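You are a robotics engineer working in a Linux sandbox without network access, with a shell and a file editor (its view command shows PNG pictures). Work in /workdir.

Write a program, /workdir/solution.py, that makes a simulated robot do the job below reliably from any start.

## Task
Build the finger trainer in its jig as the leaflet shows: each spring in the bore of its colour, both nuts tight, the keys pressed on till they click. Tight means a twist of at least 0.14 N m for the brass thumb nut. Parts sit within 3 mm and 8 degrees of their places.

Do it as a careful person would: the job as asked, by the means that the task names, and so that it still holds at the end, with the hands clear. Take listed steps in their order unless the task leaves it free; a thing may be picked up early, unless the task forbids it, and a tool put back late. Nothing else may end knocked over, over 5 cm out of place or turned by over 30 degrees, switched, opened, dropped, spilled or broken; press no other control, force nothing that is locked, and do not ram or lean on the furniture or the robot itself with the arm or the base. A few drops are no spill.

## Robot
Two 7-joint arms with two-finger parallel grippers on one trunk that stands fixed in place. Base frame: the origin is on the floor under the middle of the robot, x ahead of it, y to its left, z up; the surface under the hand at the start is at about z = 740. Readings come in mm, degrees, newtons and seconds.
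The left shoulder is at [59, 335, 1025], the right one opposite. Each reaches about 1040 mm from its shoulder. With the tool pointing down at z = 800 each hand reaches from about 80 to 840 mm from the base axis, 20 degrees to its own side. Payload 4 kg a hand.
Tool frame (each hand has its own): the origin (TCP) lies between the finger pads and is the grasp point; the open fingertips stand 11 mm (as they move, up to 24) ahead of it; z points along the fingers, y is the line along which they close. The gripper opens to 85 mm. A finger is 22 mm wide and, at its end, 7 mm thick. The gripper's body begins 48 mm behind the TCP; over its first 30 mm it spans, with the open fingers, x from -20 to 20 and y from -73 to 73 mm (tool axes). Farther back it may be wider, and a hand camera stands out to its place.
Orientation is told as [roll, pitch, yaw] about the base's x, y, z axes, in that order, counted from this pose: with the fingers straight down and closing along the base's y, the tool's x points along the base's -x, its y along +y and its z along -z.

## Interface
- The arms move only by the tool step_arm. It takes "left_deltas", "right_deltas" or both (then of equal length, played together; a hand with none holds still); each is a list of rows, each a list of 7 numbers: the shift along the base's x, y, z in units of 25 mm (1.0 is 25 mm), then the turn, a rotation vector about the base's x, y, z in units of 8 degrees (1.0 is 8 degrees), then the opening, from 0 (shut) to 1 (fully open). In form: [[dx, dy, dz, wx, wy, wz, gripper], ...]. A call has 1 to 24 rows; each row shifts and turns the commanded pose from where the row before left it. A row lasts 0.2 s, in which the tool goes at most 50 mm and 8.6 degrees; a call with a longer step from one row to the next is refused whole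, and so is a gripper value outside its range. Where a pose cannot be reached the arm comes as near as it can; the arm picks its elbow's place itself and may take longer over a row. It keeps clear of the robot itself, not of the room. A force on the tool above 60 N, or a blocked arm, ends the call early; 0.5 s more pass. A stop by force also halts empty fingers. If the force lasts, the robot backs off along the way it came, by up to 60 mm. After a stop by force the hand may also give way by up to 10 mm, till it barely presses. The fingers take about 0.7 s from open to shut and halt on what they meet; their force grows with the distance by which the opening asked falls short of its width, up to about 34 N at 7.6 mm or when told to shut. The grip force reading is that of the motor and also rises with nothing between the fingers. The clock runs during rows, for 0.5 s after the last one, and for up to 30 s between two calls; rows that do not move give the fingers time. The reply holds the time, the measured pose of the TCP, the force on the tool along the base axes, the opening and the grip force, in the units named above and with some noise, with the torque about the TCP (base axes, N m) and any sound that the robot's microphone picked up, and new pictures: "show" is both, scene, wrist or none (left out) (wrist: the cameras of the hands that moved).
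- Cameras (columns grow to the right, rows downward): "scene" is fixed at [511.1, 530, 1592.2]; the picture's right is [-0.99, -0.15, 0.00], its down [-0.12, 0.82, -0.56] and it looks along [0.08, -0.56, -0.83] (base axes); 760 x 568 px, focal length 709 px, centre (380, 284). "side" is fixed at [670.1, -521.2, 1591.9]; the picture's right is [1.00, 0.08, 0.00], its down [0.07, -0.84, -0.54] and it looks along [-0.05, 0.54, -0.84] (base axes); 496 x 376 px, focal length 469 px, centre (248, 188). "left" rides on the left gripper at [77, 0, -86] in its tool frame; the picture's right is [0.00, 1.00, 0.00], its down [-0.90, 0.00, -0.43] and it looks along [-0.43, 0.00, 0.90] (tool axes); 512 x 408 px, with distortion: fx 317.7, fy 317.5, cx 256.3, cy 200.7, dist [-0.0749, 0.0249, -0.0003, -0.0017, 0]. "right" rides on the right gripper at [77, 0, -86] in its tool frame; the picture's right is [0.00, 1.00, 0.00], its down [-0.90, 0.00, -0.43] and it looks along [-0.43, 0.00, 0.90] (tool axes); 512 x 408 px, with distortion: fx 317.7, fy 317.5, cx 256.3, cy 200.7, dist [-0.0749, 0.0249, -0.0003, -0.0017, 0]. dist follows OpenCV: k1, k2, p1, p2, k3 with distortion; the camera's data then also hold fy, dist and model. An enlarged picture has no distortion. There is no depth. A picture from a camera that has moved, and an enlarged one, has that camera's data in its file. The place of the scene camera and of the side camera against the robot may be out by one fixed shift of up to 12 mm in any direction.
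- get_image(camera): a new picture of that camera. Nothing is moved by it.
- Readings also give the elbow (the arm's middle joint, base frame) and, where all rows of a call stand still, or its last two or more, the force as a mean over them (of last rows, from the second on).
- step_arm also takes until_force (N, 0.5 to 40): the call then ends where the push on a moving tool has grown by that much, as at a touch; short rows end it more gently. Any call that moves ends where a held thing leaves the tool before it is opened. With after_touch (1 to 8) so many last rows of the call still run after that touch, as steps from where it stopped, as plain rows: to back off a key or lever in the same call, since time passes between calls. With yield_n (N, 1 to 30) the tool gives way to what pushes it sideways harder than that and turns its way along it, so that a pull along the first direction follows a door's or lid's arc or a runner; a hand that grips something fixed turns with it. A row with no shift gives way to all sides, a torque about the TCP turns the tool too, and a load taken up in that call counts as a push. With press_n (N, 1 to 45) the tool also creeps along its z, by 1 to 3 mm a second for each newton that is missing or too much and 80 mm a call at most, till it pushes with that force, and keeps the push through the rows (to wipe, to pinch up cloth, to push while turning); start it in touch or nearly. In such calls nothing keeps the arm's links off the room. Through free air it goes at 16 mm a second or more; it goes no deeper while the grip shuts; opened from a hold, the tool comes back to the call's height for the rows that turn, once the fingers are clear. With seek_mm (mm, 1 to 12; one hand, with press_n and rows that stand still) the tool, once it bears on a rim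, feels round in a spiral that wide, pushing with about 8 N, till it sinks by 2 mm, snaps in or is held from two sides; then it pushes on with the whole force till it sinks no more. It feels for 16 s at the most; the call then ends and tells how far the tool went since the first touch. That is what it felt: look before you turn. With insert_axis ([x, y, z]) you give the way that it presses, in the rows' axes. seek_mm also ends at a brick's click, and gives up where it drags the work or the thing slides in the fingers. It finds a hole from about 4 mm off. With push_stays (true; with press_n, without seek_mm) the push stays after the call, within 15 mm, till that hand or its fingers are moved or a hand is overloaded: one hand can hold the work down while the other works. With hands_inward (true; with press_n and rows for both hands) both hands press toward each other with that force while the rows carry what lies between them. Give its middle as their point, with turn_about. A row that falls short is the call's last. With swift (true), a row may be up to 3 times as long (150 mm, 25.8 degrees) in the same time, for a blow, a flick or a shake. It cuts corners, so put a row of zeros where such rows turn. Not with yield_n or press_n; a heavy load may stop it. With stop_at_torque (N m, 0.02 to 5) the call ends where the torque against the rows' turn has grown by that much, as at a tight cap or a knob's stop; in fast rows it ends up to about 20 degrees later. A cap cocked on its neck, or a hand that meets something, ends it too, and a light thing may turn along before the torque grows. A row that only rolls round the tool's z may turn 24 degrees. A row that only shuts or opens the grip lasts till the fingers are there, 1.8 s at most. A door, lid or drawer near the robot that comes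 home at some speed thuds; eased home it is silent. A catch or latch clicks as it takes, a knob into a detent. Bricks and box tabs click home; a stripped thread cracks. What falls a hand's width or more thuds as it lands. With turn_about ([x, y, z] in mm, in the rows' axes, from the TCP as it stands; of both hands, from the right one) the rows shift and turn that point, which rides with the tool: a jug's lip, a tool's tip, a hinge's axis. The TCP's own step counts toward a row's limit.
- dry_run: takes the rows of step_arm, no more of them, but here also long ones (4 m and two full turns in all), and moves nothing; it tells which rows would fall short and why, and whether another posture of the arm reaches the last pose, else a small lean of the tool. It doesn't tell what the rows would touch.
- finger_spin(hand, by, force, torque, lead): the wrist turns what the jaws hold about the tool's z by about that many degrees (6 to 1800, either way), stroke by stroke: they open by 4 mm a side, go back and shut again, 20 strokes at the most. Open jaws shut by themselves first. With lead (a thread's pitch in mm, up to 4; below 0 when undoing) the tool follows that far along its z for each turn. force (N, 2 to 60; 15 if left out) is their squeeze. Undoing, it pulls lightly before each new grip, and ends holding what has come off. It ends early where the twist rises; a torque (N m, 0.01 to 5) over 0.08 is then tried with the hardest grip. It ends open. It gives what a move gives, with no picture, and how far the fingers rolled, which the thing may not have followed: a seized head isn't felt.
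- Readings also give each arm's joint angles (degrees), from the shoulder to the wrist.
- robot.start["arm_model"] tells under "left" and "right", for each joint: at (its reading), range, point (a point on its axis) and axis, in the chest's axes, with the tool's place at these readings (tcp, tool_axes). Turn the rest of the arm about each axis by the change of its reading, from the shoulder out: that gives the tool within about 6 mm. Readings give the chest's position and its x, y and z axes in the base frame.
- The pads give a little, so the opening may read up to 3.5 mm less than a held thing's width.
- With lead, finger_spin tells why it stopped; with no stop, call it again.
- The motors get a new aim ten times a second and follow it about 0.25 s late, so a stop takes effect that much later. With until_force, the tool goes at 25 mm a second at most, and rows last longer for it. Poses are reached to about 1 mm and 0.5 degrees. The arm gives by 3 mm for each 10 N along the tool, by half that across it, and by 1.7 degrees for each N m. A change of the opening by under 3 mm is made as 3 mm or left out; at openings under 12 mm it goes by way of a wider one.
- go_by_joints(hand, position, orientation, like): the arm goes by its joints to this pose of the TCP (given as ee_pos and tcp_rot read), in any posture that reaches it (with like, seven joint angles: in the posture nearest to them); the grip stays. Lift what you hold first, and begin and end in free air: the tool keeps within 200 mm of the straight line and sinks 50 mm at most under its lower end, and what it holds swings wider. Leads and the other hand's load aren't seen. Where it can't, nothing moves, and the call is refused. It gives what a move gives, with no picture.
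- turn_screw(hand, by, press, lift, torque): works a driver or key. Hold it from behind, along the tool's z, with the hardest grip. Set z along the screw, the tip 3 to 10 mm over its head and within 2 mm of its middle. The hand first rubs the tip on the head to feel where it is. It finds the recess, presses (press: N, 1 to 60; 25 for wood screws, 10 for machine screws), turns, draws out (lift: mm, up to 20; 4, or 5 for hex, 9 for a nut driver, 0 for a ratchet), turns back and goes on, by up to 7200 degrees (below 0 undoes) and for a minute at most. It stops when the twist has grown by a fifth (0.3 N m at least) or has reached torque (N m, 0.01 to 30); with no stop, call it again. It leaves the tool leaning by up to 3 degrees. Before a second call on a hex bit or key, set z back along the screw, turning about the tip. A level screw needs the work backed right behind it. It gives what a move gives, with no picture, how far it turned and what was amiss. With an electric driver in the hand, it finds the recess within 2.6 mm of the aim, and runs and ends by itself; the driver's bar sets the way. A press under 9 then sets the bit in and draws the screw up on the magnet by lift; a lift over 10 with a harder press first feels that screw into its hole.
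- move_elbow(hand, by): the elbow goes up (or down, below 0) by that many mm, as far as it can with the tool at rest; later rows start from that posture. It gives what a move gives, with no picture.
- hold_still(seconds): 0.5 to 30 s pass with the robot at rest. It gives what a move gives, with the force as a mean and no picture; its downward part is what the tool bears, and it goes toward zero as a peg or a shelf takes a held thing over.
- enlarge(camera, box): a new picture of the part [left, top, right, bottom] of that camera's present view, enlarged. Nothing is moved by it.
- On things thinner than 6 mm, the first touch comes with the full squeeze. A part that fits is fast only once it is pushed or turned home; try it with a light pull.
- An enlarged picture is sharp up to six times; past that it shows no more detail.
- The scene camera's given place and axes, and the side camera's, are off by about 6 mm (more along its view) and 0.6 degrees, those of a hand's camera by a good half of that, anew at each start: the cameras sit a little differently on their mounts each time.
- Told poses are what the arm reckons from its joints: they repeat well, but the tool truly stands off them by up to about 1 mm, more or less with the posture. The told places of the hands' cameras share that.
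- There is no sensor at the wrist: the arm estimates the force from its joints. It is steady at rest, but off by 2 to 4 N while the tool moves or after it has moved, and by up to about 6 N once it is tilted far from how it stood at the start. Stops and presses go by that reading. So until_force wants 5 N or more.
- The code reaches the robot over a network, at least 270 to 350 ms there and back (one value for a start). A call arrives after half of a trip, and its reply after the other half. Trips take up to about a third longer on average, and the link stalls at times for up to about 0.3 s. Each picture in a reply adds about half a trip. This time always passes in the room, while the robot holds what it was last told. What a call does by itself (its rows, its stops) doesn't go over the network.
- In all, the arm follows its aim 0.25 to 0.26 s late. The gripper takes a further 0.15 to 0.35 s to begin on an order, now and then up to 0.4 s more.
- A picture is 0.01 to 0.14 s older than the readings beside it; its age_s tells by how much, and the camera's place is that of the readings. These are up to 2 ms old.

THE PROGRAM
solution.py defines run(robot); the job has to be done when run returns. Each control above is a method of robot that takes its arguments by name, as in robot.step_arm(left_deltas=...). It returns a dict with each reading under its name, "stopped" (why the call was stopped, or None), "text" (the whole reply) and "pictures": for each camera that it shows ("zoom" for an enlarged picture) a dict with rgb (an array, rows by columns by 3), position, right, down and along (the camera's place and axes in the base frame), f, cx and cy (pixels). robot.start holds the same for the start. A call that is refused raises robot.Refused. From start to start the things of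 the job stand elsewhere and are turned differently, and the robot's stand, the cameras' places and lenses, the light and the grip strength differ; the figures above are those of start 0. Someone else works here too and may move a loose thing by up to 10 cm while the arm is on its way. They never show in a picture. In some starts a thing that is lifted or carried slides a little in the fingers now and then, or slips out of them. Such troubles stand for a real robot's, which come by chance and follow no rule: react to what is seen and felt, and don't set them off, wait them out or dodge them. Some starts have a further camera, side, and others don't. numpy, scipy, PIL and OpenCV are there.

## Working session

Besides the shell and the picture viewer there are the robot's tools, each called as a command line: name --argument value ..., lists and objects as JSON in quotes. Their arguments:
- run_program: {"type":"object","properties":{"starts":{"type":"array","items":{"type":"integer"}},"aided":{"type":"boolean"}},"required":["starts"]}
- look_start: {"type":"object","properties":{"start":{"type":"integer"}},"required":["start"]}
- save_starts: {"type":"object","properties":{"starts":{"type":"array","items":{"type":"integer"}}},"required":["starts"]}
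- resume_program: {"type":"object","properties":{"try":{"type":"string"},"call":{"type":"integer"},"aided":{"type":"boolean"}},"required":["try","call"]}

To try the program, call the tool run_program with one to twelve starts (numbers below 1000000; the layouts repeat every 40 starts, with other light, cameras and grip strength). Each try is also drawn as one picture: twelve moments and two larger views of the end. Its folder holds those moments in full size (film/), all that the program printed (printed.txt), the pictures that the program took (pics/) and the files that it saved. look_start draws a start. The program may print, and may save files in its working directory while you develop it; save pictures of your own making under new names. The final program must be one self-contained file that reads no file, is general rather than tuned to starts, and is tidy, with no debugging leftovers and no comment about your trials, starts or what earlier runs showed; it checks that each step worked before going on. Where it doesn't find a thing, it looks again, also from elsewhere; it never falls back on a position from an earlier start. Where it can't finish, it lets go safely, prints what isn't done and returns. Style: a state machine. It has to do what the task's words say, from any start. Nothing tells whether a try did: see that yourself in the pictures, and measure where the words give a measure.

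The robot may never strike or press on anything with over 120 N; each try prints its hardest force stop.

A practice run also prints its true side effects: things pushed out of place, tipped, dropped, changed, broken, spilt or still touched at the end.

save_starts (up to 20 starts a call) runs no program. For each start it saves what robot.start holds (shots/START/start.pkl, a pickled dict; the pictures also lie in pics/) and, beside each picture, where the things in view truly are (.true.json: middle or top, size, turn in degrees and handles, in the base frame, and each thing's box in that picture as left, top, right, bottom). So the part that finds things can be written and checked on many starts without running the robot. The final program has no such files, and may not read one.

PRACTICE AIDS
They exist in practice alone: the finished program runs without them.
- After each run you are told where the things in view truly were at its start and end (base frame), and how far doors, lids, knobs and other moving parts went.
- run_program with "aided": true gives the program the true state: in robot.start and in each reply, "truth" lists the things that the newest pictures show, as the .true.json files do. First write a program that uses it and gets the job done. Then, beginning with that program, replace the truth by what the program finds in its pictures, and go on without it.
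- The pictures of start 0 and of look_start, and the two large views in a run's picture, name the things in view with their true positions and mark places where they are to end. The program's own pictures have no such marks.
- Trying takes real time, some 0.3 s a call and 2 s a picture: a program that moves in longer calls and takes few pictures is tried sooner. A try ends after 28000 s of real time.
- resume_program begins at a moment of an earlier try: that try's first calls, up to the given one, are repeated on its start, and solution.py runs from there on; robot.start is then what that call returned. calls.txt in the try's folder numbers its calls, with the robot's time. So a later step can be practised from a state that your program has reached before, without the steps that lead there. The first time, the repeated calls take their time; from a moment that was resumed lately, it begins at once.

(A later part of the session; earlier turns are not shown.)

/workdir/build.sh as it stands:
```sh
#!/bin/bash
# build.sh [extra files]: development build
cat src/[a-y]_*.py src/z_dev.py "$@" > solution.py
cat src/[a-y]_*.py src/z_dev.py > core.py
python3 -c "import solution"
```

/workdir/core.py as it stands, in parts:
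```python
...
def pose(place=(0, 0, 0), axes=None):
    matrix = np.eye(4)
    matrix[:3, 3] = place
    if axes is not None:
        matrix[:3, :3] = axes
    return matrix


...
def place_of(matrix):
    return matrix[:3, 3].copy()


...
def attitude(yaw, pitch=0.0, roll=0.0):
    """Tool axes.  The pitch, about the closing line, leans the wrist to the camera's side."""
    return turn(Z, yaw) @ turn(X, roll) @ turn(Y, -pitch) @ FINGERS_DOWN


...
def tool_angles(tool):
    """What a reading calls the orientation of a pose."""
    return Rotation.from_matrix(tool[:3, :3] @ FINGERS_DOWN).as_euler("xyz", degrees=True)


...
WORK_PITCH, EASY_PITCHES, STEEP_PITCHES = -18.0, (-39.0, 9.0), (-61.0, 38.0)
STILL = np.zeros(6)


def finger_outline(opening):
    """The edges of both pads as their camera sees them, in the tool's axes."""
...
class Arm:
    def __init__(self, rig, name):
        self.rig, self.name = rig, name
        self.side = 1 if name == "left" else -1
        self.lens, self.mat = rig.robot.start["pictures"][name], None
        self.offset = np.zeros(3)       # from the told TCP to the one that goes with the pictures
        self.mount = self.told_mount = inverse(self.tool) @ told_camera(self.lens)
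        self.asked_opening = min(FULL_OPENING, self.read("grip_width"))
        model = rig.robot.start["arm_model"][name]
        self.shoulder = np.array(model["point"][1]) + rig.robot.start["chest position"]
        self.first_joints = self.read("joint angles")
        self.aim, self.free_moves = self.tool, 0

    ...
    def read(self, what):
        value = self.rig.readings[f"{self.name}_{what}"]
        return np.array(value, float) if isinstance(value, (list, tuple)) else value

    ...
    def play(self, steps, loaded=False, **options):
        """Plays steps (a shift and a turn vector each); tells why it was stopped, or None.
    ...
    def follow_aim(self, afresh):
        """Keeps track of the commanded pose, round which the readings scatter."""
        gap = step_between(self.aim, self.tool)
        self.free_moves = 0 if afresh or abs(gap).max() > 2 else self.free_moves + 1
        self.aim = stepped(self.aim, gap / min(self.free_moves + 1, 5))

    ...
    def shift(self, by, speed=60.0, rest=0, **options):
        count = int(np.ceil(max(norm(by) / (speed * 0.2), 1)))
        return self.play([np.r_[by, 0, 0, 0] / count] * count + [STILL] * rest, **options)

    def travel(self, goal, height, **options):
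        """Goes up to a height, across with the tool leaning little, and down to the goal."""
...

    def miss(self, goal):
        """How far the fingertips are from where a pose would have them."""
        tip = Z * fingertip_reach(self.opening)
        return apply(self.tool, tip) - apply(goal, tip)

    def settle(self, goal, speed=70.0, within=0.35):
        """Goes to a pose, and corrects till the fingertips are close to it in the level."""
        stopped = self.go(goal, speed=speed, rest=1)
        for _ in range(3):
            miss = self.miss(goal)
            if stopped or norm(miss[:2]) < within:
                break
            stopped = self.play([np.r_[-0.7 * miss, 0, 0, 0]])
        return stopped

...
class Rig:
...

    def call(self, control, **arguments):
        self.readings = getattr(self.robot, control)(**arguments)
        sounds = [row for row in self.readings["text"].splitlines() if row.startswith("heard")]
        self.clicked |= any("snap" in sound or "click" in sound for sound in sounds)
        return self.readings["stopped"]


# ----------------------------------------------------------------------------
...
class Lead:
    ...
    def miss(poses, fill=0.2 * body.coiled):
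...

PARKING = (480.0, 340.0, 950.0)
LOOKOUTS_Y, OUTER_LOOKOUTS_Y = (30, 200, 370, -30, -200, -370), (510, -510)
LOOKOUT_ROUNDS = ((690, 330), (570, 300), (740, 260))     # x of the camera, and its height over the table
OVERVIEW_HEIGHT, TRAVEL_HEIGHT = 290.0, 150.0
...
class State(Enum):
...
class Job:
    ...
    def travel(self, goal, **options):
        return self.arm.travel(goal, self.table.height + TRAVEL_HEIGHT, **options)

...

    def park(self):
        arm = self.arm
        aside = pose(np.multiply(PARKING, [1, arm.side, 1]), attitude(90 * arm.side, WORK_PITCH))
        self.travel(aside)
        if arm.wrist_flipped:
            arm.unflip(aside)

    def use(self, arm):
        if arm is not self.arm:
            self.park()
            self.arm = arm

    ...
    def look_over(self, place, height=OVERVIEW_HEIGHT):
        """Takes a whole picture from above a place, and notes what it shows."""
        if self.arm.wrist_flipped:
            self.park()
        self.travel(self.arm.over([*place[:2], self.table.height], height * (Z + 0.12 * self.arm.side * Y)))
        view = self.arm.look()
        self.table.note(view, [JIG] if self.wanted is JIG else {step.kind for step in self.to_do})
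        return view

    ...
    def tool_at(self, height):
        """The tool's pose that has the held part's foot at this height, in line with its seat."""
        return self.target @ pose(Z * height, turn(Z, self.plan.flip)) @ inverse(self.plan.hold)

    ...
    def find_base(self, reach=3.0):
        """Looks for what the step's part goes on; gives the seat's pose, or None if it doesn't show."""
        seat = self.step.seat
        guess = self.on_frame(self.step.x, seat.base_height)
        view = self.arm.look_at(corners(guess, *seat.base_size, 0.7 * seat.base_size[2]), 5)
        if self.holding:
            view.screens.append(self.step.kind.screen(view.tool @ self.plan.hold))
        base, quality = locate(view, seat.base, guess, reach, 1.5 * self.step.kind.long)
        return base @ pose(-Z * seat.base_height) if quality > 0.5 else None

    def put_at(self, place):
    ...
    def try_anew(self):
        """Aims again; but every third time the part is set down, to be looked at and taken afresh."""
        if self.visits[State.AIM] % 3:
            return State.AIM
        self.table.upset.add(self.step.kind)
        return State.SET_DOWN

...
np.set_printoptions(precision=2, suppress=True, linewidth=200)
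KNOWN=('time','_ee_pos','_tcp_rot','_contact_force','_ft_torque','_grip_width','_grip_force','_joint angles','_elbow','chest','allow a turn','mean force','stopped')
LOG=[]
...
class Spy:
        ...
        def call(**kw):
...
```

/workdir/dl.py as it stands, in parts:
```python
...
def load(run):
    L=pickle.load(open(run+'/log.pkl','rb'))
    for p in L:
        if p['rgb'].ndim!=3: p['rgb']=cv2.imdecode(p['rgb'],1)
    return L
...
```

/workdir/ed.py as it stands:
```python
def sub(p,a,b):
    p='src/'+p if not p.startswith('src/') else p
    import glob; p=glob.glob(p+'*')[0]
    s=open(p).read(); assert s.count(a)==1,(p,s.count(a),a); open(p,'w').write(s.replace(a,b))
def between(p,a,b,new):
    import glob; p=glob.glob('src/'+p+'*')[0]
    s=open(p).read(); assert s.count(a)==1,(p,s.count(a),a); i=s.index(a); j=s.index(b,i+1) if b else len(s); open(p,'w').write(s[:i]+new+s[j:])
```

```bash
cd /workdir; cat x_par.py; cat x_chaos.py; ls x_*.py; cat src/f_planning.py
```

```text
CHAOS=(); P=0; LAST=11; SALT=0
def tweak(job,state):
    spy=job.rig.robot; seed=int(abs(spy.start['left_ee_pos'][0]*10+spy.start['right_ee_pos'][1]*10)); rng=np.random.default_rng(seed+SALT)
    play=Arm.play; seen=Counter(); luck=rng.random((20,5,3)); NDROP=globals().get('NDROP',1)
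    def play2(arm,steps,loaded=False,**o):
        k=len(STEPS)-len(job.to_do)
        if spy.tag.startswith('aim') and k in CHAOS and seen[k]<NDROP and len(steps)>1 and not globals().get('BLOB'):
            u=luck[k,seen[k]]
            if 'show' not in o and u[2]>.5: return play(arm,steps,loaded,**o)
            seen[k]+=1
            if u[0]<P:
                n=len(steps); cut=int(u[1]*min(n,5)); end=min(cut+4,24,n+3)
                rows=[[*map(float,s/[25,25,25,8,8,8]),(arm.asked_opening if i<min(cut,20) else job.plan.grip.width+14)/85] for i,s in enumerate((list(steps[:cut+2])+[STILL]*4)[:end])]
                job.rig.call('step_arm',**{f'{arm.name}_deltas':rows}); arm.follow_aim(True); play(arm,[STILL]); say('CHAOS',k,cut,n); spy.notes.append(f'[drop{k}]')
                return 'the held thing left the tool'
        return play(arm,steps,loaded,**o)
    Arm.play=play2
    nx=Job.next_step
    def nx2(job):
        r=nx(job); k=len(STEPS)-len(job.to_do)
        if k>LAST: job.to_do.clear(); return State.FINISH
        return r
    Job.next_step=nx2
x_chaos.py
x_drop.py
x_flip.py
x_lost.py
x_par.py
x_put.py


# ----------------------------------------------------------------------------
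# Choosing a grip
# ----------------------------------------------------------------------------

HOVER, STANDOFF_HEIGHT = 32.0, 50.0
SET_DOWN_COST, ARM_CHANGE_COST, QUARTER_TURN_COST = 18.0, 6.0, 20.0
FAILED_GRIP_COSTS = (0.0, 25.0, np.inf)
WIDEST_GAP = 4.0
RESCUE_PITCHES = (-60, -55, -48, -38, -28, -18, -8, 0, 8)
PAD_RIM = spots((-PAD_HALF_WIDTH, 0, PAD_HALF_WIDTH), (0,), np.linspace(-PAD_LENGTH, 0, 25))
PAD_SHIFTS = np.array(list(product(np.arange(-10, 11, 2.5), (0,), np.arange(-3, 15, 1.0))))
SLIDES = sorted((np.array([along, across, 0, 0, 0, yaw], float) for along, across, yaw
                 in product(range(-150, 151, 25), range(-40, 41, 10), range(-49, 50, 7))), key=norm)


@dataclass(eq=False)
class Plan:
    arm: Arm
    grip: Grip
    part: np.ndarray            # where the part is
    waist: np.ndarray           # its point between the pads
    hold: np.ndarray            # the part in the tool's axes
    flip: float | None = None   # its turn against the frame; None if it has to be set down and taken anew
    rest: float | None = None   # for a fallen part, the tilt at which it is to be set down
    gap: float = 0.0            # how far over the table it is then let go, if the fingers reach lower than it
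    slide: np.ndarray | None = None     # its move over the table, if it is to be slid and not gripped

    @property
    def grasp(self):
        return self.part @ inverse(self.hold)


def pinching(point, axes, lowest, width):
    """The tool's pose with a point between its pads, and their lowest corner at a height."""
    depth = (point[2] - lowest - PAD_HALF_WIDTH * abs(axes[2, 0])) / -axes[2, 2]
    return pose(point + axes[:, 2] * (depth - fingertip_reach(width)), axes)


def strain(arm, *tools):
    """A cost that grows as the arm nears the end of its reach."""
    if not all(arm.reaches(tool) for tool in tools):
        return np.inf
    return max(max(arm.stretch(tool) for tool in tools) - 710, 0) / 3


def lowest_with_shifts(tool, points):
    """The height of the lowest of the points on a tool, for each of the pads' shifts."""
    return apply(tool, points)[:, 2].min() + PAD_SHIFTS @ tool[2, :3]


class Planner:
    """Chooses grips and free places, from whole pictures of a part and what is round it."""

    def __init__(self, table, views, step, part):
        self.table, self.step, self.part = table, step, part
        self.floor = min(table.height, apply(part, step.kind.middle)[2] - min(step.kind.body.rests.values()))
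        self.solids = table.solids()
        self.maps = []
        for view in views:
            taken = ~view.mask("mat") & ~view.covered_by(step.kind.box(part), 2)
            for box in self.solids:
                taken &= ~view.covered_by(corners(*box, table.height - box[0][2, 3]), 1.5)
            wood = view.mask("wood")
            self.maps.append((view, np.stack([self.gaps(view, taken | wood), self.gaps(view, taken & ~wood)], -1)))

    def gaps(self, view, taken):
        """For each pixel, how many mm it is from the nearest thing."""
        taken[view.free_rows:] = False
        free = ~grown(~grown(~taken, 2), 2)
        scale = view.scale_at(view.point_at(view.centre, self.table.height))
        return cv2.distanceTransform(free.astype(np.uint8), cv2.DIST_L2, 3) / scale

    def room(self, points, unseen):
        """How far points are from loose things; one picture that shows the table behind a point clears it."""
        room = np.full(len(points), -1.0)
        over_trays = points[:, 2] > self.table.height + TRAY_HEIGHT + 1.5
        for view, gaps in self.maps:
            pixels = view.project(points)
            shown = ((pixels > 0) & (pixels < (CAMERA_SIZE[0], view.free_rows))).all(1)
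            low, high = view.sample(gaps, pixels).T
            room = np.maximum(room, np.where(shown, np.where(over_trays, high, low), -1))
        return np.where(room < 0, unseen, room)

    def clearance(self, points):
        return np.min([box_distance(points, *box) for box in self.solids], 0)

    def table_room(self, points):
        """How far points on the table are from anything else; what hasn't been seen is not free."""
        return np.minimum(self.room(points, 0), self.clearance(points))

    def crowding(self, tool, opening):
        """A cost for a hand that comes near other things; endless if it meets the table or the trainer."""
        points = apply(tool, hand_points(opening))
        heights, clearance = points[:, 2] - self.floor, self.clearance(points)
        if heights.min() < 0.3 or clearance.min() < 1.5:
            return np.inf
        nearness = np.clip(1 - np.minimum(self.room(points, np.inf), clearance) / 4, 0, 1)
        return float((nearness * np.clip(1 - heights / 75, 0, 1) ** 2).sum())

    def cheapest(self, options, arm_at_work, failed, wariness):
        """Of plans with their first costs, the best one, or None; failed lists grasps that came to nothing."""
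        best, least = None, np.inf
        for cost, plan in sorted(options, key=lambda option: option[0]):
            if cost >= least:
                break
            arm, grasp = plan.arm, plan.grasp
            cost += (ARM_CHANGE_COST * (arm is not arm_at_work) + strain(arm, grasp, shifted(grasp, Z * HOVER))
                     + abs(wrap(attitude_angles(grasp[:3, :3])[0] - 90 * arm.side)) / 60
                     + FAILED_GRIP_COSTS[min(sum(abs(step_between(grasp, other)).max() < 20 for other in failed), 2)])
            if cost < least:
                cost += wariness * self.crowding(grasp, plan.grip.opening)
            if cost < least:
                best, least = plan, cost
        return best

    # A part that stands upright

    def way_in(self, arm, hold, angles):
        """The cost of putting the part on as it is held, and its turn against the frame."""
        step, options = self.step, [(SET_DOWN_COST, None)]
        for flip in (0, 180) if 180 in step.grip.alike else (0,):
            entry = self.table.work @ pose([step.x, 0, step.seat.entry], turn(Z, flip)) @ inverse(hold)
            if angles[1] > -35:
                options.append((strain(arm, shifted(entry, Z * 15)), flip))
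        return min(options, key=lambda option: option[0])

    def best_grip(self, arms, arm_at_work, failed, part=None):
        """The best plan for taking an upright part, or None."""
        grip, options = self.step.grip, []
        part = self.part if part is None else part
        for arm, pinch in product(arms, grip.pinches):
            angles, waist = pinch.angles, np.array([pinch.x, 0, grip.waist])
            table_needs = 1 + (grip.opening / 2 + PAD_THICKNESS) * abs(np.sin(np.radians(angles[2])))
            lowest = max(grip.lowest, self.floor + table_needs - part[2, 3])
            if lowest <= grip.lowest + 6:
                hold = inverse(pinching(waist, attitude(*angles), lowest, grip.width))
                way_cost, flip = self.way_in(arm, hold, angles)
                options += [(way_cost + pinch.cost, Plan(arm, grip, part @ pose(axes=turn(Z, spin)), waist, hold, flip))
                            for spin in grip.alike]
        return self.cheapest(options, arm_at_work, failed, 1)

    # A part that has fallen

    def yaws_at_rest(self, arm, tilt):
        """A part is laid down with its top to the arm's side: from there the arm can stand it up."""
        if tilt % 180 == 0:
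            return heading(self.table.work[:3, 0]) + np.arange(0, 360, 90 if self.step.kind.long else 45)
        return [90 * arm.side - heading(turn(self.step.kind.body.hinge, tilt) @ Z)]

    def alike_poses(self):
        """The poses that a fallen part can be said to have; a spring's ends are alike."""
        kind, poses = self.step.kind, [self.part]
        if kind.body.coiled:
            poses.append(other_end_up(kind, self.part))
        spins = ROUND if not kind.long and abs(self.part[2, 2]) > 0.9 else (0,)
        return [where @ pose(axes=turn(Z, spin)) for where in poses for spin in spins]

    def rescues(self, arm, part, clasp, axes):
        """Plans, with their costs, for taking a fallen part with the tool in these axes."""
        kind, tip = self.step.kind, Z * fingertip_reach(clasp.width)
        waist = clasp.bearing.mean(0)
        tool = pose(apply(part, waist), axes) @ pose(-tip)
        on_part, hand = inverse(part) @ tool, hand_points(clasp.width)
        on_pads = apply(inverse(on_part), clasp.bearing) - tip - PAD_SHIFTS[:, None]
        borne = ((abs(on_pads[..., 0]) < PAD_HALF_WIDTH - 1) & (on_pads[..., 2] < -1.5)).sum(1)
        pads = apply(on_part, PAD_RIM + tip + PAD_SHIFTS[:, None])
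        fouled = (pads[..., 2] < clasp.floor) & (np.linalg.norm((pads - waist)[..., :2], axis=-1) < kind.size[1] + 3)
        possible = (borne >= 4) & ~fouled.any(1) & (lowest_with_shifts(tool, hand) > self.floor + 1)
        for tilt in kind.body.rests:
            downs = [kind.resting(np.zeros(3), yaw, tilt) @ on_part for yaw in self.yaws_at_rest(arm, tilt)]
            if not any(arm.can_lean(down) for down in downs):
                continue
            cost = (QUARTER_TURN_COST * abs(tilt) / 90 + clasp.cost
                    + sum(abs(attitude_angles(end[:3, :3])[1] + 10) for end in (tool, downs[0])) / 15)
            gaps = np.maximum(1 - lowest_with_shifts(downs[0], hand), 0)
            for slack, slack_cost in ((14, 0), (5, 4)):
                grip = replace(self.step.grip, width=clasp.width, opening=clasp.width + slack,
                               squeeze=self.step.grip.squeeze and clasp.width - 3.7)
                for k in np.flatnonzero(possible & (gaps <= WIDEST_GAP * (kind.size[2] < 30))):
                    yield (cost + slack_cost + 12 - borne[k] + gaps[k] + norm(PAD_SHIFTS[k] - 8 * Z) / 8,
                           Plan(arm, grip, part, waist, inverse(on_part @ pose(PAD_SHIFTS[k])), None, tilt, gaps[k]))

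    def best_rescue(self, arms, arm_at_work, failed):
        """The best plan for standing a fallen part up, or else for laying it where that can be done; or None."""
        options = []
        for arm, part, clasp, way, pitch in product(arms, self.alike_poses(), self.step.grip.clasps, (1, -1),
                                                    RESCUE_PITCHES):
            tool = pose(apply(part, clasp.bearing.mean(0)), closing_along(way * part[:3, :3] @ clasp.across, pitch))
            if arm.reaches(tool @ pose(-Z * 25)):
                options += self.rescues(arm, part, clasp, tool[:3, :3])
        return self.cheapest(options, arm_at_work, failed, 4)

    def slides(self, arms):
        """The moves over the free table, the least first, after which the plate can be gripped."""
        flat = pose([*self.part[:2, 3], self.floor], turn(Z, heading(self.part[:3, 0])))
        for slide in SLIDES:
            way = np.array([flat @ small_pose(share * slide) for share in np.linspace(0, 1, 9)])
            rooms = self.table_room(apply_each(way, PLATE_SKIN).reshape(-1, 3)).reshape(len(way), -1)
            if (rooms > np.minimum(rooms[0] - 1, 2)).all() and rooms[-1].min() > 4:
                plan = self.best_grip(arms, None, [], way[-1])
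                if plan is not None and plan.arm.stretch(plan.grasp) < EASY_REACH:
                    yield way[-1] @ inverse(flat)

    def best_slide(self, arms, arm_at_work, failed):
        """A plan for sliding the plate, by fingertips in two holes, to where it can be gripped; or None."""
        grip, top = replace(self.step.grip, opening=2 * max(BORES.values()) - PAD_THICKNESS), Z * PLATE_THICKNESS
        corner = pose([-PAD_HALF_WIDTH, 0, fingertip_reach(grip.opening)])
        for move in islice(self.slides(arms), 40):
            options = []
            for arm, way, (cost, pitch) in product(arms, (1, -1), enumerate((-28, -38, -18, -8))):
                touch = pose(apply(self.part, top), closing_along(way * self.part[:3, 0], pitch)) @ inverse(corner)
                options.append((cost + strain(arm, move @ touch) + self.crowding(move @ touch, grip.opening),
                                Plan(arm, grip, self.part, top, inverse(touch) @ self.part, slide=move)))
            plan = self.cheapest(options, arm_at_work, failed, 1)
            if plan is not None:
                return plan
        return None

    def free_place(self, plan):
        """Where the part can be set down as it is held, in easy reach; None if nowhere."""
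        arm, kind, tilt = plan.arm, self.step.kind, plan.rest or 0
        axis = spots(np.linspace(-1, 1, 9) * kind.size[0], (0,), (0, kind.size[2] / 2, kind.size[2]))
        best, least = None, np.inf
        for x, y, yaw in product(range(460, 680, 30), range(-330, 331, 30), self.yaws_at_rest(arm, tilt)):
            where = kind.resting(np.array([x, y, self.table.height + plan.gap]), yaw, tilt)
            footprint = apply(where, axis) * [1, 1, 0] + Z * self.table.height
            room = self.table_room(footprint).min()
            if room < 20 or footprint[:, 0].min() < 400:
                continue
            tools = [where @ inverse(plan.hold)]
            if tilt != 0:
                steep = attitude(90 * arm.side, STEEP_PITCHES[0] + 1)
                tools += [pinching(apply(where, clasp.bearing.mean(0)), steep, self.table.height + 2, clasp.width)
                          for clasp in self.step.grip.clasps[:1 + kind.long]]
            askew = kind.long and round(yaw - heading(self.table.work[:3, 0])) not in self.step.grip.alike
            cost = max(50 - room, 0) + 10 * askew + strain(arm, *tools) + norm(step_between(arm.aim, tools[0])) / 40
            if cost < least:
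                cost += 4 * sum(self.crowding(tool, plan.grip.opening) for tool in tools)
            if cost < least:
                best, least = where, cost
        return best
```

```bash
cd /workdir; python3 - <<'E'
from ed import *
sub('z_', """w{r[h+'_grip_width']}\"""", """w{r[h+'_grip_width']} J{[round(j) for j in r[h+'_joint angles']]} E{[round(j) for j in r[h+'_elbow']]}\"""")
E
cp solution.py old/solution_clean_052.py
echo "CHAOS=(); P=0; LAST=1; SALT=0" > x_par.py; ./build.sh x_par.py x_chaos.py
```

```text
(no output)
```

run_program --starts '[1045]' --aided true

```text
start 1045: the program ran to its end; ended at 118 s after 71 calls; force stops 0; side effects: none; picture: runs/053_start1045/film.png
truly, at the start (base frame, mm): black trainer frame middle [829.0, 143.0, 775.0], turned -104.0 degrees; silver guide plate middle [826.0, -163.0, 755.0], turned -73.0 degrees; yellow spring middle [713.0, 270.0, 776.0], turned -67.0 degrees; white plunger middle [624.0, 342.0, 765.0], turned -67.0 degrees; red spring middle [674.0, 363.0, 776.0], turned -67.0 degrees; white plunger middle [644.0, 295.0, 765.0], turned -67.0 degrees; green spring middle [732.0, 224.0, 776.0], turned -67.0 degrees; white plunger middle [663.0, 249.0, 765.0], turned -67.0 degrees; blue spring middle [694.0, 316.0, 776.0], turned -67.0 degrees; white plunger middle [683.0, 203.0, 765.0], turned -67.0 degrees; teal finger key middle [670.0, -165.0, 747.0], turned -88.0 degrees; teal finger key middle [559.0, -188.0, 747.0], turned -93.0 degrees; teal finger key middle [681.0, -236.0, 747.0], turned -56.0 degrees; teal finger key middle [617.0, -151.0, 747.0], turned -55.0 degrees; brass thumb nut middle [568.0, -260.0, 752.0], turned -95.0 degrees; brass thumb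 nut middle [671.0, -300.0, 752.0], turned -102.0 degrees
truly, at the end (base frame, mm): black trainer frame middle [700.0, 0.0, 785.0], turned -90.0 degrees; silver guide plate middle [826.0, -163.0, 755.0], turned -73.0 degrees; yellow spring middle [713.0, 270.0, 776.0], turned -67.0 degrees; white plunger middle [625.0, 342.0, 765.0], turned -67.0 degrees; red spring middle [675.0, 362.0, 776.0], turned -67.0 degrees; white plunger middle [644.0, 296.0, 765.0], turned -67.0 degrees; green spring middle [733.0, 224.0, 776.0], turned -67.0 degrees; white plunger middle [663.0, 249.0, 765.0], turned -67.0 degrees; blue spring middle [695.0, 317.0, 776.0], turned -67.0 degrees; white plunger middle [683.0, 203.0, 765.0], turned -67.0 degrees; teal finger key middle [670.0, -165.0, 747.0], turned -88.0 degrees; teal finger key middle [559.0, -188.0, 747.0], turned -93.0 degrees; teal finger key middle [681.0, -236.0, 747.0], turned -56.0 degrees; teal finger key middle [617.0, -151.0, 747.0], turned -55.0 degrees; brass thumb nut middle [568.0, -260.0, 752.0], turned -95.0 degrees; brass thumb nut middle [671.0, -300.0, 752.0], turned -102.0 degrees
Stopped: a move was refused: row 1 steps farther than a row can; nothing moved. Not done: put in the blue spring; put in the green spring; put in the red spring; put in the yellow spring; put a plunger on the blue spring; put a plunger on the green spring; put a plunger on the red spring; put a plunger on the yellow spring; put on the guide plate; put on the nut at the square end; put on the nut at the round end; tighten the nut at the square end; tighten the nut at the round end; press on the key over the yellow spring; press on the key over the red spring; press on the key over the green spring; press on the key over the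 blue spring
 | sim 118s real 142s calls 71
```

```bash
cd /workdir; grep "^  #" runs/053_start1045/trace.txt | sed 's/F\[[^]]*\]//' | cut -c1-220
```

```text
  #1 3.7 r  15x [ -19.2 -124.4  -83.8]  -> [480.2, -340.5, 950.0] [0.0, 18.0, -90.1]  w85.3 J[-44, 30, -44, 98, 3, 61, 92] E[205, -478, 1391]  
  #2 4.8 r  1x [0. 0. 0.]  -> [480.2, -340.2, 949.9] [-0.1, 18.0, -90.0]  w85.3 J[-44, 30, -44, 98, 3, 61, 92] E[206, -478, 1391]  
  #5 7.9 r  1x [0. 0. 0.]  -> [479.4, -340.4, 950.1] [0.0, 17.9, -90.0]  w22.0 J[-44, 30, -44, 98, 3, 61, 92] E[205, -478, 1391]  
  #7 13.3 l  15x [   2.9   78.6 -116.2]  -> [479.4, 340.0, 949.9] [0.2, 17.8, 90.0]  w85.3 J[119, -45, 103, 100, 28, 66, 69] E[214, 578, 1329]  
  #8 14.5 l  1x [0. 0. 0.]  -> [479.5, 339.9, 950.0] [0.2, 17.8, 89.9]  w85.3 J[119, -45, 103, 100, 28, 66, 69] E[214, 578, 1329]  
  #11 17.6 l  1x [0. 0. 0.]  -> [479.5, 339.6, 950.1] [0.2, 18.1, 89.8]  w22.3 J[119, -45, 103, 100, 28, 66, 69] E[214, 579, 1328]  
  #13 22.1 l  10x [ 209.7 -220.2   13.9]  -> [688.9, 119.3, 962.9] [0.0, 18.0, 90.2]  w22.3 J[170, -61, 116, 47, 36, 84, 60] E[421, 379, 1236]  
  #15 24.4 l  3x [  9.6 -25.6 -39.8]  -> [698.7, 93.8, 923.7] [0.0, 18.0, 90.2]  w22.3 J[173, -64, 119, 46, 36, 80, 59] E[434, 361, 1215]  
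  #18 28.9 l  7x [ -9.5 195.7  39.8]  -> [689.3, 289.3, 962.7] [0.0, 18.0, 90.2]  w22.3 J[153, -60, 115, 50, 35, 87, 73] E[390, 481, 1239]  
  #20 31.7 l  4x [ 61.6 -61.2 -39.8]  -> [750.5, 228.4, 923.0] [-0.2, 18.1, 89.9]  w22.3 J[168, -69, 118, 28, 39, 92, 76] E[446, 397, 1178]  
  #23 37.9 l  14x [ 86.  -18.5 -89.3]  -> [836.6, 209.7, 834.1] [-0.2, 22.1, 166.3]  w30.2 J[173, -66, 141, 48, 41, 54, -11] E[443, 357, 1197]  
  #25 41.6 l  8x [  0.9  -0.8 -31.7] {'until_force': 8} -> [837.5, 208.8, 801.4] [-0.2, 22.0, 166.3]  w30.2 J[174, -69, 141, 49, 42, 51, -12] E[450, 358, 1181]  
  #26 43.1 l  1x [0. 0. 0.]  -> [837.5, 208.9, 802.9] [-0.2, 22.0, 166.3]  w15.8 J[174, -69, 141, 48, 42, 51, -12] E[450, 358, 1181]  
  #27 44.6 l  3x [ 0.  0. 32.]  -> [837.3, 208.2, 834.1] [-0.3, 22.0, 166.2]  w15.8 J[174, -66, 142, 47, 40, 54, -10] E[444, 354, 1197]  
  #28 47.5 l  10x [-183.8 -140.8   42.5]  -> [652.7, 67.9, 877.0] [-0.1, 21.9, 179.9]  w15.8 J[175, -59, 114, 83, 76, 66, -73] E[416, 345, 1249]  
  #31 50.4 l  2x [ 39.1  -1.6 -25.5]  -> [692.3, 65.6, 850.7] [-0.1, 22.7, 179.9]  w15.8 J[175, -67, 109, 76, 85, 70, -71] E[446, 348, 1192]  
  #32 51.9 l  3x [  0.1   0.2 -21.9]  -> [692.4, 66.8, 828.9] [0.0, 22.6, 179.9]  w15.8 J[175, -69, 110, 77, 87, 69, -72] E[450, 348, 1181]  
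  #33 53.0 l  1x [ 0.2 -0.2  0.3]  -> [692.5, 66.8, 829.2] [0.0, 22.7, 179.9]  w15.8 J[175, -69, 110, 77, 87, 69, -72] E[450, 348, 1181]  
  #34 55.3 l  7x [  0.    0.  -19.1] {'until_force': 7} -> [692.7, 66.4, 813.1] [-0.1, 22.7, 179.9]  w15.8 J[175, -71, 110, 78, 89, 68, -74] E[455, 349, 1168]  
  #35 57.2 l  1x [0. 0. 0.]  -> [692.7, 66.4, 813.0] [-0.1, 22.7, 179.9]  w29.9 J[175, -71, 110, 78, 89, 68, -74] E[455, 349, 1168]  
  #36 59.5 l  7x [-40.1   0.1  63.3]  -> [652.4, 66.7, 874.3] [-0.1, 22.7, 179.9]  w29.9 J[173, -64, 106, 84, 84, 72, -76] E[434, 360, 1216]  
  #38 64.0 l  14x [-171.   274.    75.9]  -> [482.1, 339.8, 949.9] [-0.3, 18.1, 90.1]  w29.9 J[123, -74, 69, 100, 58, 93, 39] E[286, 663, 1147]  
  #39 66.8 r  10x [208.1 223.3   9.5]  -> [687.4, -116.8, 959.9] [-0.1, 17.9, -90.0]  w22.0 J[0, 55, -34, 45, 10, 80, 69] E[401, -339, 1271]  
  #41 69.8 r  7x [   0.1 -170.    -0.1]  -> [687.7, -287.0, 959.4] [-0.1, 18.0, -90.0]  w22.0 J[-17, 53, -35, 48, 10, 83, 84] E[379, -434, 1279]  
  #43 72.6 r  6x [   0.1 -170.     0. ]  -> [687.4, -456.4, 959.5] [0.0, 18.0, -90.0]  w22.0 J[-28, 60, -34, 33, 11, 95, 99] E[378, -503, 1240]  
  #45 76.0 r  9x [-207.9  116.8   -9.5]  -> [479.4, -339.8, 949.8] [0.0, 17.9, -90.0]  w22.0 J[-44, 30, -44, 98, 3, 61, 92] E[204, -478, 1392]  
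  #46 78.9 l  10x [ 209.  -219.8   13.8]  -> [690.1, 119.8, 962.9] [0.2, 17.9, 90.2]  w29.9 J[169, -72, 83, 46, 67, 96, 50] E[453, 396, 1159]  
  #48 82.8 l  12x [  0.2 340.2   0.3]  -> [690.8, 460.6, 963.2] [0.1, 18.0, 90.2]  w29.9 J[145, -73, 82, 32, 69, 108, 85] E[395, 550, 1152]  
  #50 85.2 l  4x [  2.5 -58.9 -39.8]  -> [693.2, 401.0, 923.9] [-0.3, 17.8, 90.0]  w29.9 J[144, -76, 82, 46, 68, 101, 74] E[397, 560, 1129]  
  #53 88.7 l  6x [  0.5 -76.5 -82.6]  -> [693.4, 324.6, 840.3] [-0.1, 17.9, 90.0]  w29.9 J[146, -84, 83, 58, 72, 91, 63] E[413, 553, 1079]  
  #55 92.0 l  8x [ -0.3  -1.2 -31.7] {'until_force': 8} -> [693.6, 324.5, 809.3] [-0.1, 17.9, 90.0]  w29.9 J[146, -86, 85, 60, 73, 88, 63] E[413, 556, 1061]  
  #56 94.3 l  1x [0. 0. 0.]  -> [693.6, 324.3, 809.5] [-0.2, 17.9, 90.0]  w13.3 J[146, -86, 85, 60, 73, 88, 63] E[413, 556, 1061]  
  #57 95.7 l  3x [ 0.  0. 32.]  -> [693.4, 324.1, 841.6] [-0.2, 17.9, 90.0]  w13.3 J[146, -83, 84, 58, 71, 91, 63] E[413, 552, 1081]  
  #58 98.1 l  7x [   3.6 -200.8   19.9]  -> [697.7, 122.5, 861.7] [-0.2, 17.8, 90.0]  w13.3 J[166, -81, 85, 54, 72, 87, 48] E[464, 421, 1100]  
  #59 100.1 l  7x [   2.4 -141.7   25.9]  -> [699.3, 48.0, 887.2] [-0.3, 17.9, 90.0]  w13.3 J[175, -75, 95, 46, 63, 85, 49] E[465, 350, 1138]  left hand out of reach, approached as far as the arm can: row 4 (row 4: joint
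  #62 102.5 l  3x [  1.4 -72.8 -35. ]  -> [699.1, 47.3, 885.9] [-0.2, 17.9, 90.5]  w13.3 J[175, -75, 95, 46, 63, 84, 48] E[465, 350, 1138]  left hand out of reach, approached as far as the arm can: row 1 (row 1: joint 1 
  #63 103.6 l  8x [  1.6 -72.1 -45.7]  -> [699.3, 45.2, 884.5] [-0.2, 17.9, 90.5]  w13.3 J[176, -75, 95, 46, 63, 84, 48] E[465, 348, 1137]  left hand out of reach, approached as far as the arm can: row 1 (row 1: joint 1 
  #65 107.5 l  13x [ -5.4 279.9 -43.2]  -> [693.7, 325.6, 841.3] [-0.8, 18.6, 89.7]  w13.3 J[145, -80, 91, 59, 64, 86, 66] E[406, 556, 1106]  
  #67 109.3 l  1x [ -0.2  -0.8 -26.6]  -> [693.7, 324.7, 814.5] [-1.1, 17.7, 89.7]  w13.3 J[145, -82, 93, 61, 66, 83, 65] E[407, 558, 1094]  
  #68 111.0 l  4x [-0.  -0.  -8.9] {'until_force': 6} -> [694.0, 324.5, 809.4] [-1.1, 17.9, 89.7]  w13.3 J[145, -82, 93, 61, 66, 83, 65] E[407, 559, 1090]  
  #69 113.1 l  1x [0. 0. 0.]  -> [693.9, 324.5, 809.4] [-1.1, 17.8, 89.7]  w26.3 J[145, -82, 93, 61, 66, 83, 65] E[407, 559, 1090]  
  #70 114.6 l  3x [ 0.  0. 32.]  -> [693.9, 324.8, 837.9] [-1.1, 17.8, 89.7]  w26.3 J[145, -80, 92, 60, 64, 85, 65] E[406, 555, 1107]  
  #71 117.5 l  10x [-212.3   14.9  112.4]  -> [481.6, 339.4, 950.6] [0.0, 17.7, 90.2]  w26.3 J[120, -66, 78, 100, 51, 84, 45] E[261, 654, 1202]  
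```

save_starts --starts '[1045,3001,3002,3003,3004,3005,3006,3007,3008,3009,3010,3011,3012,3013,3014,3015,3016,3017,3018,3019]'

```text
shots/1045: start.pkl, pics/000_scene.true.json, pics/000_right.true.json, pics/000_left.true.json, pics/000_side.true.json
shots/3001: start.pkl, pics/000_scene.true.json, pics/000_right.true.json, pics/000_left.true.json, pics/000_side.true.json
shots/3002: start.pkl, pics/000_scene.true.json, pics/000_right.true.json, pics/000_left.true.json, pics/000_side.true.json
shots/3003: start.pkl, pics/000_scene.true.json, pics/000_right.true.json, pics/000_left.true.json, pics/000_side.true.json
shots/3004: start.pkl, pics/000_scene.true.json, pics/000_right.true.json, pics/000_left.true.json, pics/000_side.true.json
shots/3005: start.pkl, pics/000_scene.true.json, pics/000_right.true.json, pics/000_left.true.json, pics/000_side.true.json
shots/3006: start.pkl, pics/000_scene.true.json, pics/000_right.true.json, pics/000_left.true.json, pics/000_side.true.json
shots/3007: start.pkl, pics/000_scene.true.json, pics/000_right.true.json, pics/000_left.true.json, pics/000_side.true.json
shots/3008: start.pkl, pics/000_scene.true.json, pics/000_right.true.json, pics/000_left.true.json, pics/000_side.true.json
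shots/3009: start.pkl, pics/000_scene.true.json, pics/000_right.true.json, pics/000_left.true.json, pics/000_side.true.json
shots/3010: start.pkl, pics/000_scene.true.json, pics/000_right.true.json, pics/000_left.true.json, pics/000_side.true.json
shots/3011: start.pkl, pics/000_scene.true.json, pics/000_right.true.json, pics/000_left.true.json, pics/000_side.true.json
shots/3012: start.pkl, pics/000_scene.true.json, pics/000_right.true.json, pics/000_left.true.json, pics/000_side.true.json
shots/3013: start.pkl, pics/000_scene.true.json, pics/000_right.true.json, pics/000_left.true.json, pics/000_side.true.json
shots/3014: start.pkl, pics/000_scene.true.json, pics/000_right.true.json, pics/000_left.true.json, pics/000_side.true.json
shots/3015: start.pkl, pics/000_scene.true.json, pics/000_right.true.json, pics/000_left.true.json, pics/000_side.true.json
shots/3016: start.pkl, pics/000_scene.true.json, pics/000_right.true.json, pics/000_left.true.json, pics/000_side.true.json
shots/3017: start.pkl, pics/000_scene.true.json, pics/000_right.true.json, pics/000_left.true.json, pics/000_side.true.json
shots/3018: start.pkl, pics/000_scene.true.json, pics/000_right.true.json, pics/000_left.true.json, pics/000_side.true.json
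shots/3019: start.pkl, pics/000_scene.true.json, pics/000_right.true.json, pics/000_left.true.json, pics/000_side.true.json
```

save_starts --starts '[3020,3021,3022,3023,3024,3025,3026,3027,3028,3029,3030,3031,3032,3033,3034,3035,3036,3037,3038,3039]'

```text
shots/3020: start.pkl, pics/000_scene.true.json, pics/000_right.true.json, pics/000_left.true.json, pics/000_side.true.json
shots/3021: start.pkl, pics/000_scene.true.json, pics/000_right.true.json, pics/000_left.true.json, pics/000_side.true.json
shots/3022: start.pkl, pics/000_scene.true.json, pics/000_right.true.json, pics/000_left.true.json, pics/000_side.true.json
shots/3023: start.pkl, pics/000_scene.true.json, pics/000_right.true.json, pics/000_left.true.json, pics/000_side.true.json
shots/3024: start.pkl, pics/000_scene.true.json, pics/000_right.true.json, pics/000_left.true.json, pics/000_side.true.json
shots/3025: start.pkl, pics/000_scene.true.json, pics/000_right.true.json, pics/000_left.true.json, pics/000_side.true.json
shots/3026: start.pkl, pics/000_scene.true.json, pics/000_right.true.json, pics/000_left.true.json, pics/000_side.true.json
shots/3027: start.pkl, pics/000_scene.true.json, pics/000_right.true.json, pics/000_left.true.json, pics/000_side.true.json
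shots/3028: start.pkl, pics/000_scene.true.json, pics/000_right.true.json, pics/000_left.true.json, pics/000_side.true.json
shots/3029: start.pkl, pics/000_scene.true.json, pics/000_right.true.json, pics/000_left.true.json, pics/000_side.true.json
shots/3030: start.pkl, pics/000_scene.true.json, pics/000_right.true.json, pics/000_left.true.json, pics/000_side.true.json
shots/3031: start.pkl, pics/000_scene.true.json, pics/000_right.true.json, pics/000_left.true.json, pics/000_side.true.json
shots/3032: start.pkl, pics/000_scene.true.json, pics/000_right.true.json, pics/000_left.true.json, pics/000_side.true.json
shots/3033: start.pkl, pics/000_scene.true.json, pics/000_right.true.json, pics/000_left.true.json, pics/000_side.true.json
shots/3034: start.pkl, pics/000_scene.true.json, pics/000_right.true.json, pics/000_left.true.json, pics/000_side.true.json
shots/3035: start.pkl, pics/000_scene.true.json, pics/000_right.true.json, pics/000_left.true.json, pics/000_side.true.json
shots/3036: start.pkl, pics/000_scene.true.json, pics/000_right.true.json, pics/000_left.true.json, pics/000_side.true.json
shots/3037: start.pkl, pics/000_scene.true.json, pics/000_right.true.json, pics/000_left.true.json, pics/000_side.true.json
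shots/3038: start.pkl, pics/000_scene.true.json, pics/000_right.true.json, pics/000_left.true.json, pics/000_side.true.json
shots/3039: start.pkl, pics/000_scene.true.json, pics/000_right.true.json, pics/000_left.true.json, pics/000_side.true.json
```

```bash
cd /workdir; python3 - <<'E'
import pickle,glob
for n in [1045]+list(range(3001,3040)):
    s=pickle.load(open(f'shots/{n}/start.pkl','rb')); print(n,[round(j) for j in s['left_joint angles']],[round(j) for j in s['left_ee_pos']],[round(j) for j in s['right_joint angles']],[round(j) for j in s['right_ee_pos']], s['left_tcp_rot'])
E
```

```text
1045 [140, -45, 83, 86, 45, 98, 128] [477, 261, 1066] [-22, 33, -62, 82, 29, 82, 140] [499, -216, 1034] [0.0, -0.1, 0.1]
3001 [30, 30, 47, 86, -22, 74, -161] [535, 326, 991] [-10, 18, -46, 87, 13, 80, 144] [427, -171, 1066] [0.1, 0.0, 0.0]
3002 [139, -46, 79, 85, 46, 101, 127] [473, 268, 1078] [-12, 33, -48, 85, 26, 73, 141] [510, -186, 982] [-0.1, 0.0, -0.1]
3003 [-5, 14, -35, 86, 8, 82, 150] [423, 182, 1084] [-14, 29, -49, 78, 22, 83, 146] [504, -205, 1048] [0.1, -0.1, 0.0]
3004 [-24, 34, -67, 79, 31, 87, 139] [498, 218, 1058] [-9, 18, -45, 86, 13, 81, 144] [428, -168, 1071] [0.1, -0.1, -0.1]
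3005 [-36, 32, -70, 91, 30, 79, 142] [471, 270, 1018] [-7, 18, -44, 83, 13, 84, 143] [431, -159, 1084] [0.0, -0.1, 0.0]
3006 [-26, 38, -74, 81, 36, 87, 134] [498, 218, 1040] [13, 21, -26, 75, 9, 86, 142] [448, -104, 1087] [-0.2, 0.0, -0.1]
3007 [-3, 21, -23, 82, 8, 79, 159] [494, 227, 1050] [-19, 30, -52, 88, 25, 73, 144] [495, -224, 993] [0.0, 0.0, -0.1]
3008 [-15, 23, -36, 93, 14, 68, 156] [482, 252, 990] [-14, 30, -49, 81, 22, 80, 145] [504, -204, 1030] [0.0, -0.2, 0.0]
3009 [141, -48, 84, 90, 48, 94, 125] [481, 253, 1030] [-13, 33, -51, 83, 26, 76, 140] [509, -190, 997] [0.0, -0.1, 0.1]
3010 [-10, 28, -38, 87, 18, 72, 149] [501, 209, 993] [-16, 31, -51, 85, 24, 75, 143] [503, -208, 1003] [0.0, 0.0, 0.0]
3011 [-5, 18, -21, 82, 6, 82, 164] [481, 252, 1073] [-13, 32, -51, 82, 25, 78, 141] [509, -190, 1008] [0.0, 0.0, 0.0]
3012 [-6, 16, -39, 88, 10, 80, 147] [426, 173, 1065] [-1, 32, -40, 73, 20, 82, 143] [523, -149, 1034] [0.0, 0.0, -0.2]
3013 [-30, 40, -63, 82, 35, 80, 145] [537, 288, 991] [-13, 30, -49, 79, 22, 81, 144] [506, -198, 1035] [0.0, 0.0, 0.0]
3014 [1, 11, -24, 88, 5, 81, 154] [418, 192, 1081] [0, 32, -40, 72, 20, 82, 142] [524, -143, 1033] [0.0, 0.0, -0.1]
3015 [-36, 27, -84, 89, 27, 88, 132] [409, 211, 1085] [-13, 32, -51, 81, 25, 79, 142] [508, -191, 1016] [0.0, 0.0, 0.0]
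3016 [-14, 20, -35, 84, 11, 80, 160] [479, 256, 1061] [-10, 32, -48, 82, 24, 76, 142] [511, -183, 1002] [0.0, 0.0, 0.0]
3017 [-35, 27, -65, 88, 24, 81, 149] [468, 276, 1046] [-16, 15, -48, 87, 11, 83, 148] [418, -192, 1086] [-0.1, 0.0, 0.0]
3018 [-7, 19, -24, 86, 8, 77, 162] [483, 250, 1043] [-16, 32, -53, 84, 26, 76, 141] [505, -200, 1002] [0.0, 0.0, 0.0]
3019 [-36, 25, -66, 83, 23, 86, 150] [466, 278, 1080] [-9, 30, -46, 76, 22, 82, 144] [513, -180, 1039] [-0.2, 0.0, 0.0]
3020 [-33, 23, -59, 85, 20, 83, 153] [467, 279, 1068] [3, 33, -34, 73, 18, 79, 143] [527, -132, 1015] [0.0, 0.1, 0.1]
3021 [-38, 32, -92, 89, 32, 92, 126] [407, 216, 1089] [-11, 30, -48, 77, 22, 82, 144] [508, -191, 1043] [0.0, -0.1, 0.0]
3022 [-10, 22, -30, 90, 11, 71, 158] [485, 245, 1007] [-23, 32, -62, 83, 29, 82, 140] [497, -222, 1032] [0.0, 0.0, 0.0]
3023 [-15, 30, -50, 83, 23, 78, 145] [502, 207, 1019] [-6, 34, -44, 81, 24, 75, 140] [519, -162, 987] [0.0, 0.0, -0.1]
3024 [-41, 40, -73, 82, 38, 85, 149] [522, 346, 1015] [8, 20, -31, 78, 10, 85, 142] [444, -120, 1086] [0.0, 0.0, -0.1]
3025 [-6, 25, -34, 80, 14, 79, 152] [504, 203, 1039] [-4, 19, -43, 81, 13, 85, 142] [434, -151, 1092] [0.0, -0.1, -0.1]
3026 [-45, 29, -74, 93, 28, 80, 148] [451, 304, 1034] [-4, 19, -42, 82, 12, 84, 142] [435, -151, 1086] [-0.1, -0.1, 0.1]
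3027 [-46, 6, 3, 96, 0, 78, -131] [291, 591, 1069] [12, 21, -27, 78, 9, 84, 142] [447, -105, 1074] [-0.1, 0.0, 0.0]
3028 [2, 12, -25, 88, 5, 81, 153] [420, 185, 1078] [9, 20, -29, 79, 10, 83, 142] [445, -115, 1074] [0.0, 0.0, -0.1]
3029 [-41, 27, -69, 93, 26, 78, 149] [456, 297, 1027] [-17, 29, -52, 80, 23, 82, 145] [502, -210, 1043] [0.0, 0.0, 0.0]
3030 [-13, 15, -27, 82, 7, 84, 166] [466, 278, 1089] [11, 21, -28, 78, 10, 83, 142] [447, -108, 1072] [-0.1, 0.0, 0.0]
3031 [-23, 24, -52, 79, 19, 86, 151] [484, 246, 1080] [13, 21, -25, 78, 9, 82, 142] [448, -102, 1068] [0.0, -0.1, -0.1]
3032 [-36, 40, -73, 86, 39, 82, 142] [510, 299, 1002] [-26, 32, -68, 80, 30, 87, 140] [493, -230, 1060] [0.0, 0.0, 0.0]
3033 [-10, 26, -41, 80, 17, 80, 149] [504, 204, 1042] [2, 33, -36, 75, 19, 78, 143] [525, -138, 1010] [-0.1, 0.0, 0.0]
3034 [-18, 28, -46, 90, 21, 71, 149] [490, 235, 992] [0, 32, -36, 79, 19, 75, 143] [523, -149, 993] [0.0, 0.0, -0.2]
3035 [-28, 28, -59, 88, 24, 78, 147] [480, 255, 1027] [-9, 32, -47, 81, 24, 76, 141] [515, -176, 1003] [0.0, 0.1, 0.1]
3036 [23, 25, 40, 87, -16, 74, -161] [516, 356, 1007] [2, 34, -39, 72, 21, 81, 141] [528, -129, 1022] [0.0, 0.0, 0.0]
3037 [-39, 26, -66, 91, 24, 78, 150] [459, 291, 1035] [-24, 32, -64, 80, 28, 86, 142] [495, -226, 1057] [0.0, 0.0, 0.0]
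3038 [-7, 22, -28, 86, 10, 75, 158] [490, 234, 1028] [-23, 32, -64, 78, 28, 86, 141] [497, -221, 1062] [0.0, 0.0, 0.0]
3039 [-36, 27, -66, 88, 25, 81, 149] [467, 278, 1047] [-1, 32, -40, 72, 20, 82, 143] [523, -144, 1036] [0.0, 0.0, 0.0]
```

```bash
cd /workdir; python3 - <<'E'
from ed import *
sub('c_', '''STILL = np.zeros(6)
''', '''STILL = np.zeros(6)
PARKING = (480.0, 340.0, 950.0)
PARKED_JOINTS = np.array([-44.0, 30, -44, 98, 3, 61, 92])    # with the elbow up and outward
''')
sub('c_', '''        self.first_joints = self.read("joint angles")
''', '')
between('c_', '''    @property
    def wrist_flipped''', '''    def miss(self''', '''    @property
    def contorted(self):
        """Whether the shoulder or the wrist is turned over, so that joints would run into their ends."""
        joints = self.read("joint angles")
        return abs(joints[0]) > 110 or abs(joints[4]) > 100 or joints[5] < 0

    def park(self, height):
        """Goes to the arm's own side, and there takes the posture in which it works best."""
        aside = pose(np.multiply(PARKING, [1, self.side, 1]), attitude(90 * self.side, WORK_PITCH))
        self.travel(aside, height)
        if abs(self.read("joint angles") - PARKED_JOINTS).max() > 45:
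            self.rig.call("go_by_joints", hand=self.name, position=place_of(aside).tolist(),
                          orientation=tool_angles(aside).tolist(), like=PARKED_JOINTS.tolist())
            self.follow_aim(afresh=True)

''')
sub('c_', "stopped = self.play([np.r_[-0.7 * miss, 0, 0, 0]])", "stopped = self.shift(-0.7 * miss)")
between('c_', '''    def call(self, control''', None, '''    def call(self, control, **arguments):
        """Tells why the call was stopped or fell short, or None."""
        self.readings = getattr(self.robot, control)(**arguments)
        rows = self.readings["text"].splitlines()
        self.clicked |= any(row.startswith("heard") and ("snap" in row or "click" in row) for row in rows)
        return self.readings["stopped"] or next((row for row in rows if "out of reach" in row), None)
''')
sub('g_', '''PARKING = (480.0, 340.0, 950.0)
''', '')
between('g_', '''    def park(self):''', '''    def use(self''', '''    def park(self):
        self.arm.park(self.table.height + TRAVEL_HEIGHT)

''')
sub('g_', "if self.arm.wrist_flipped:", "if self.arm.contorted:")
sub('g_', '''        if self.holding:
            arm.settle(self.tool_at(seat.entry + 3))
        if not self.holding:
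            return State.LOST
''', '''        stopped = self.holding and arm.settle(self.tool_at(seat.entry + 3))
        if not self.holding:
            return State.LOST
        if stopped:
            return self.try_anew()
''')
E
grep -n "first_joints\|unflip\|wrist_flipped" src/*.py x_*.py t*.py; ./build.sh x_par.py x_chaos.py
```

```text
x_flip.py:10:            say('FLIPPED',j,arm.read('joint angles'),arm.wrist_flipped); spy.notes.append(f'flip{arm.wrist_flipped}')
```

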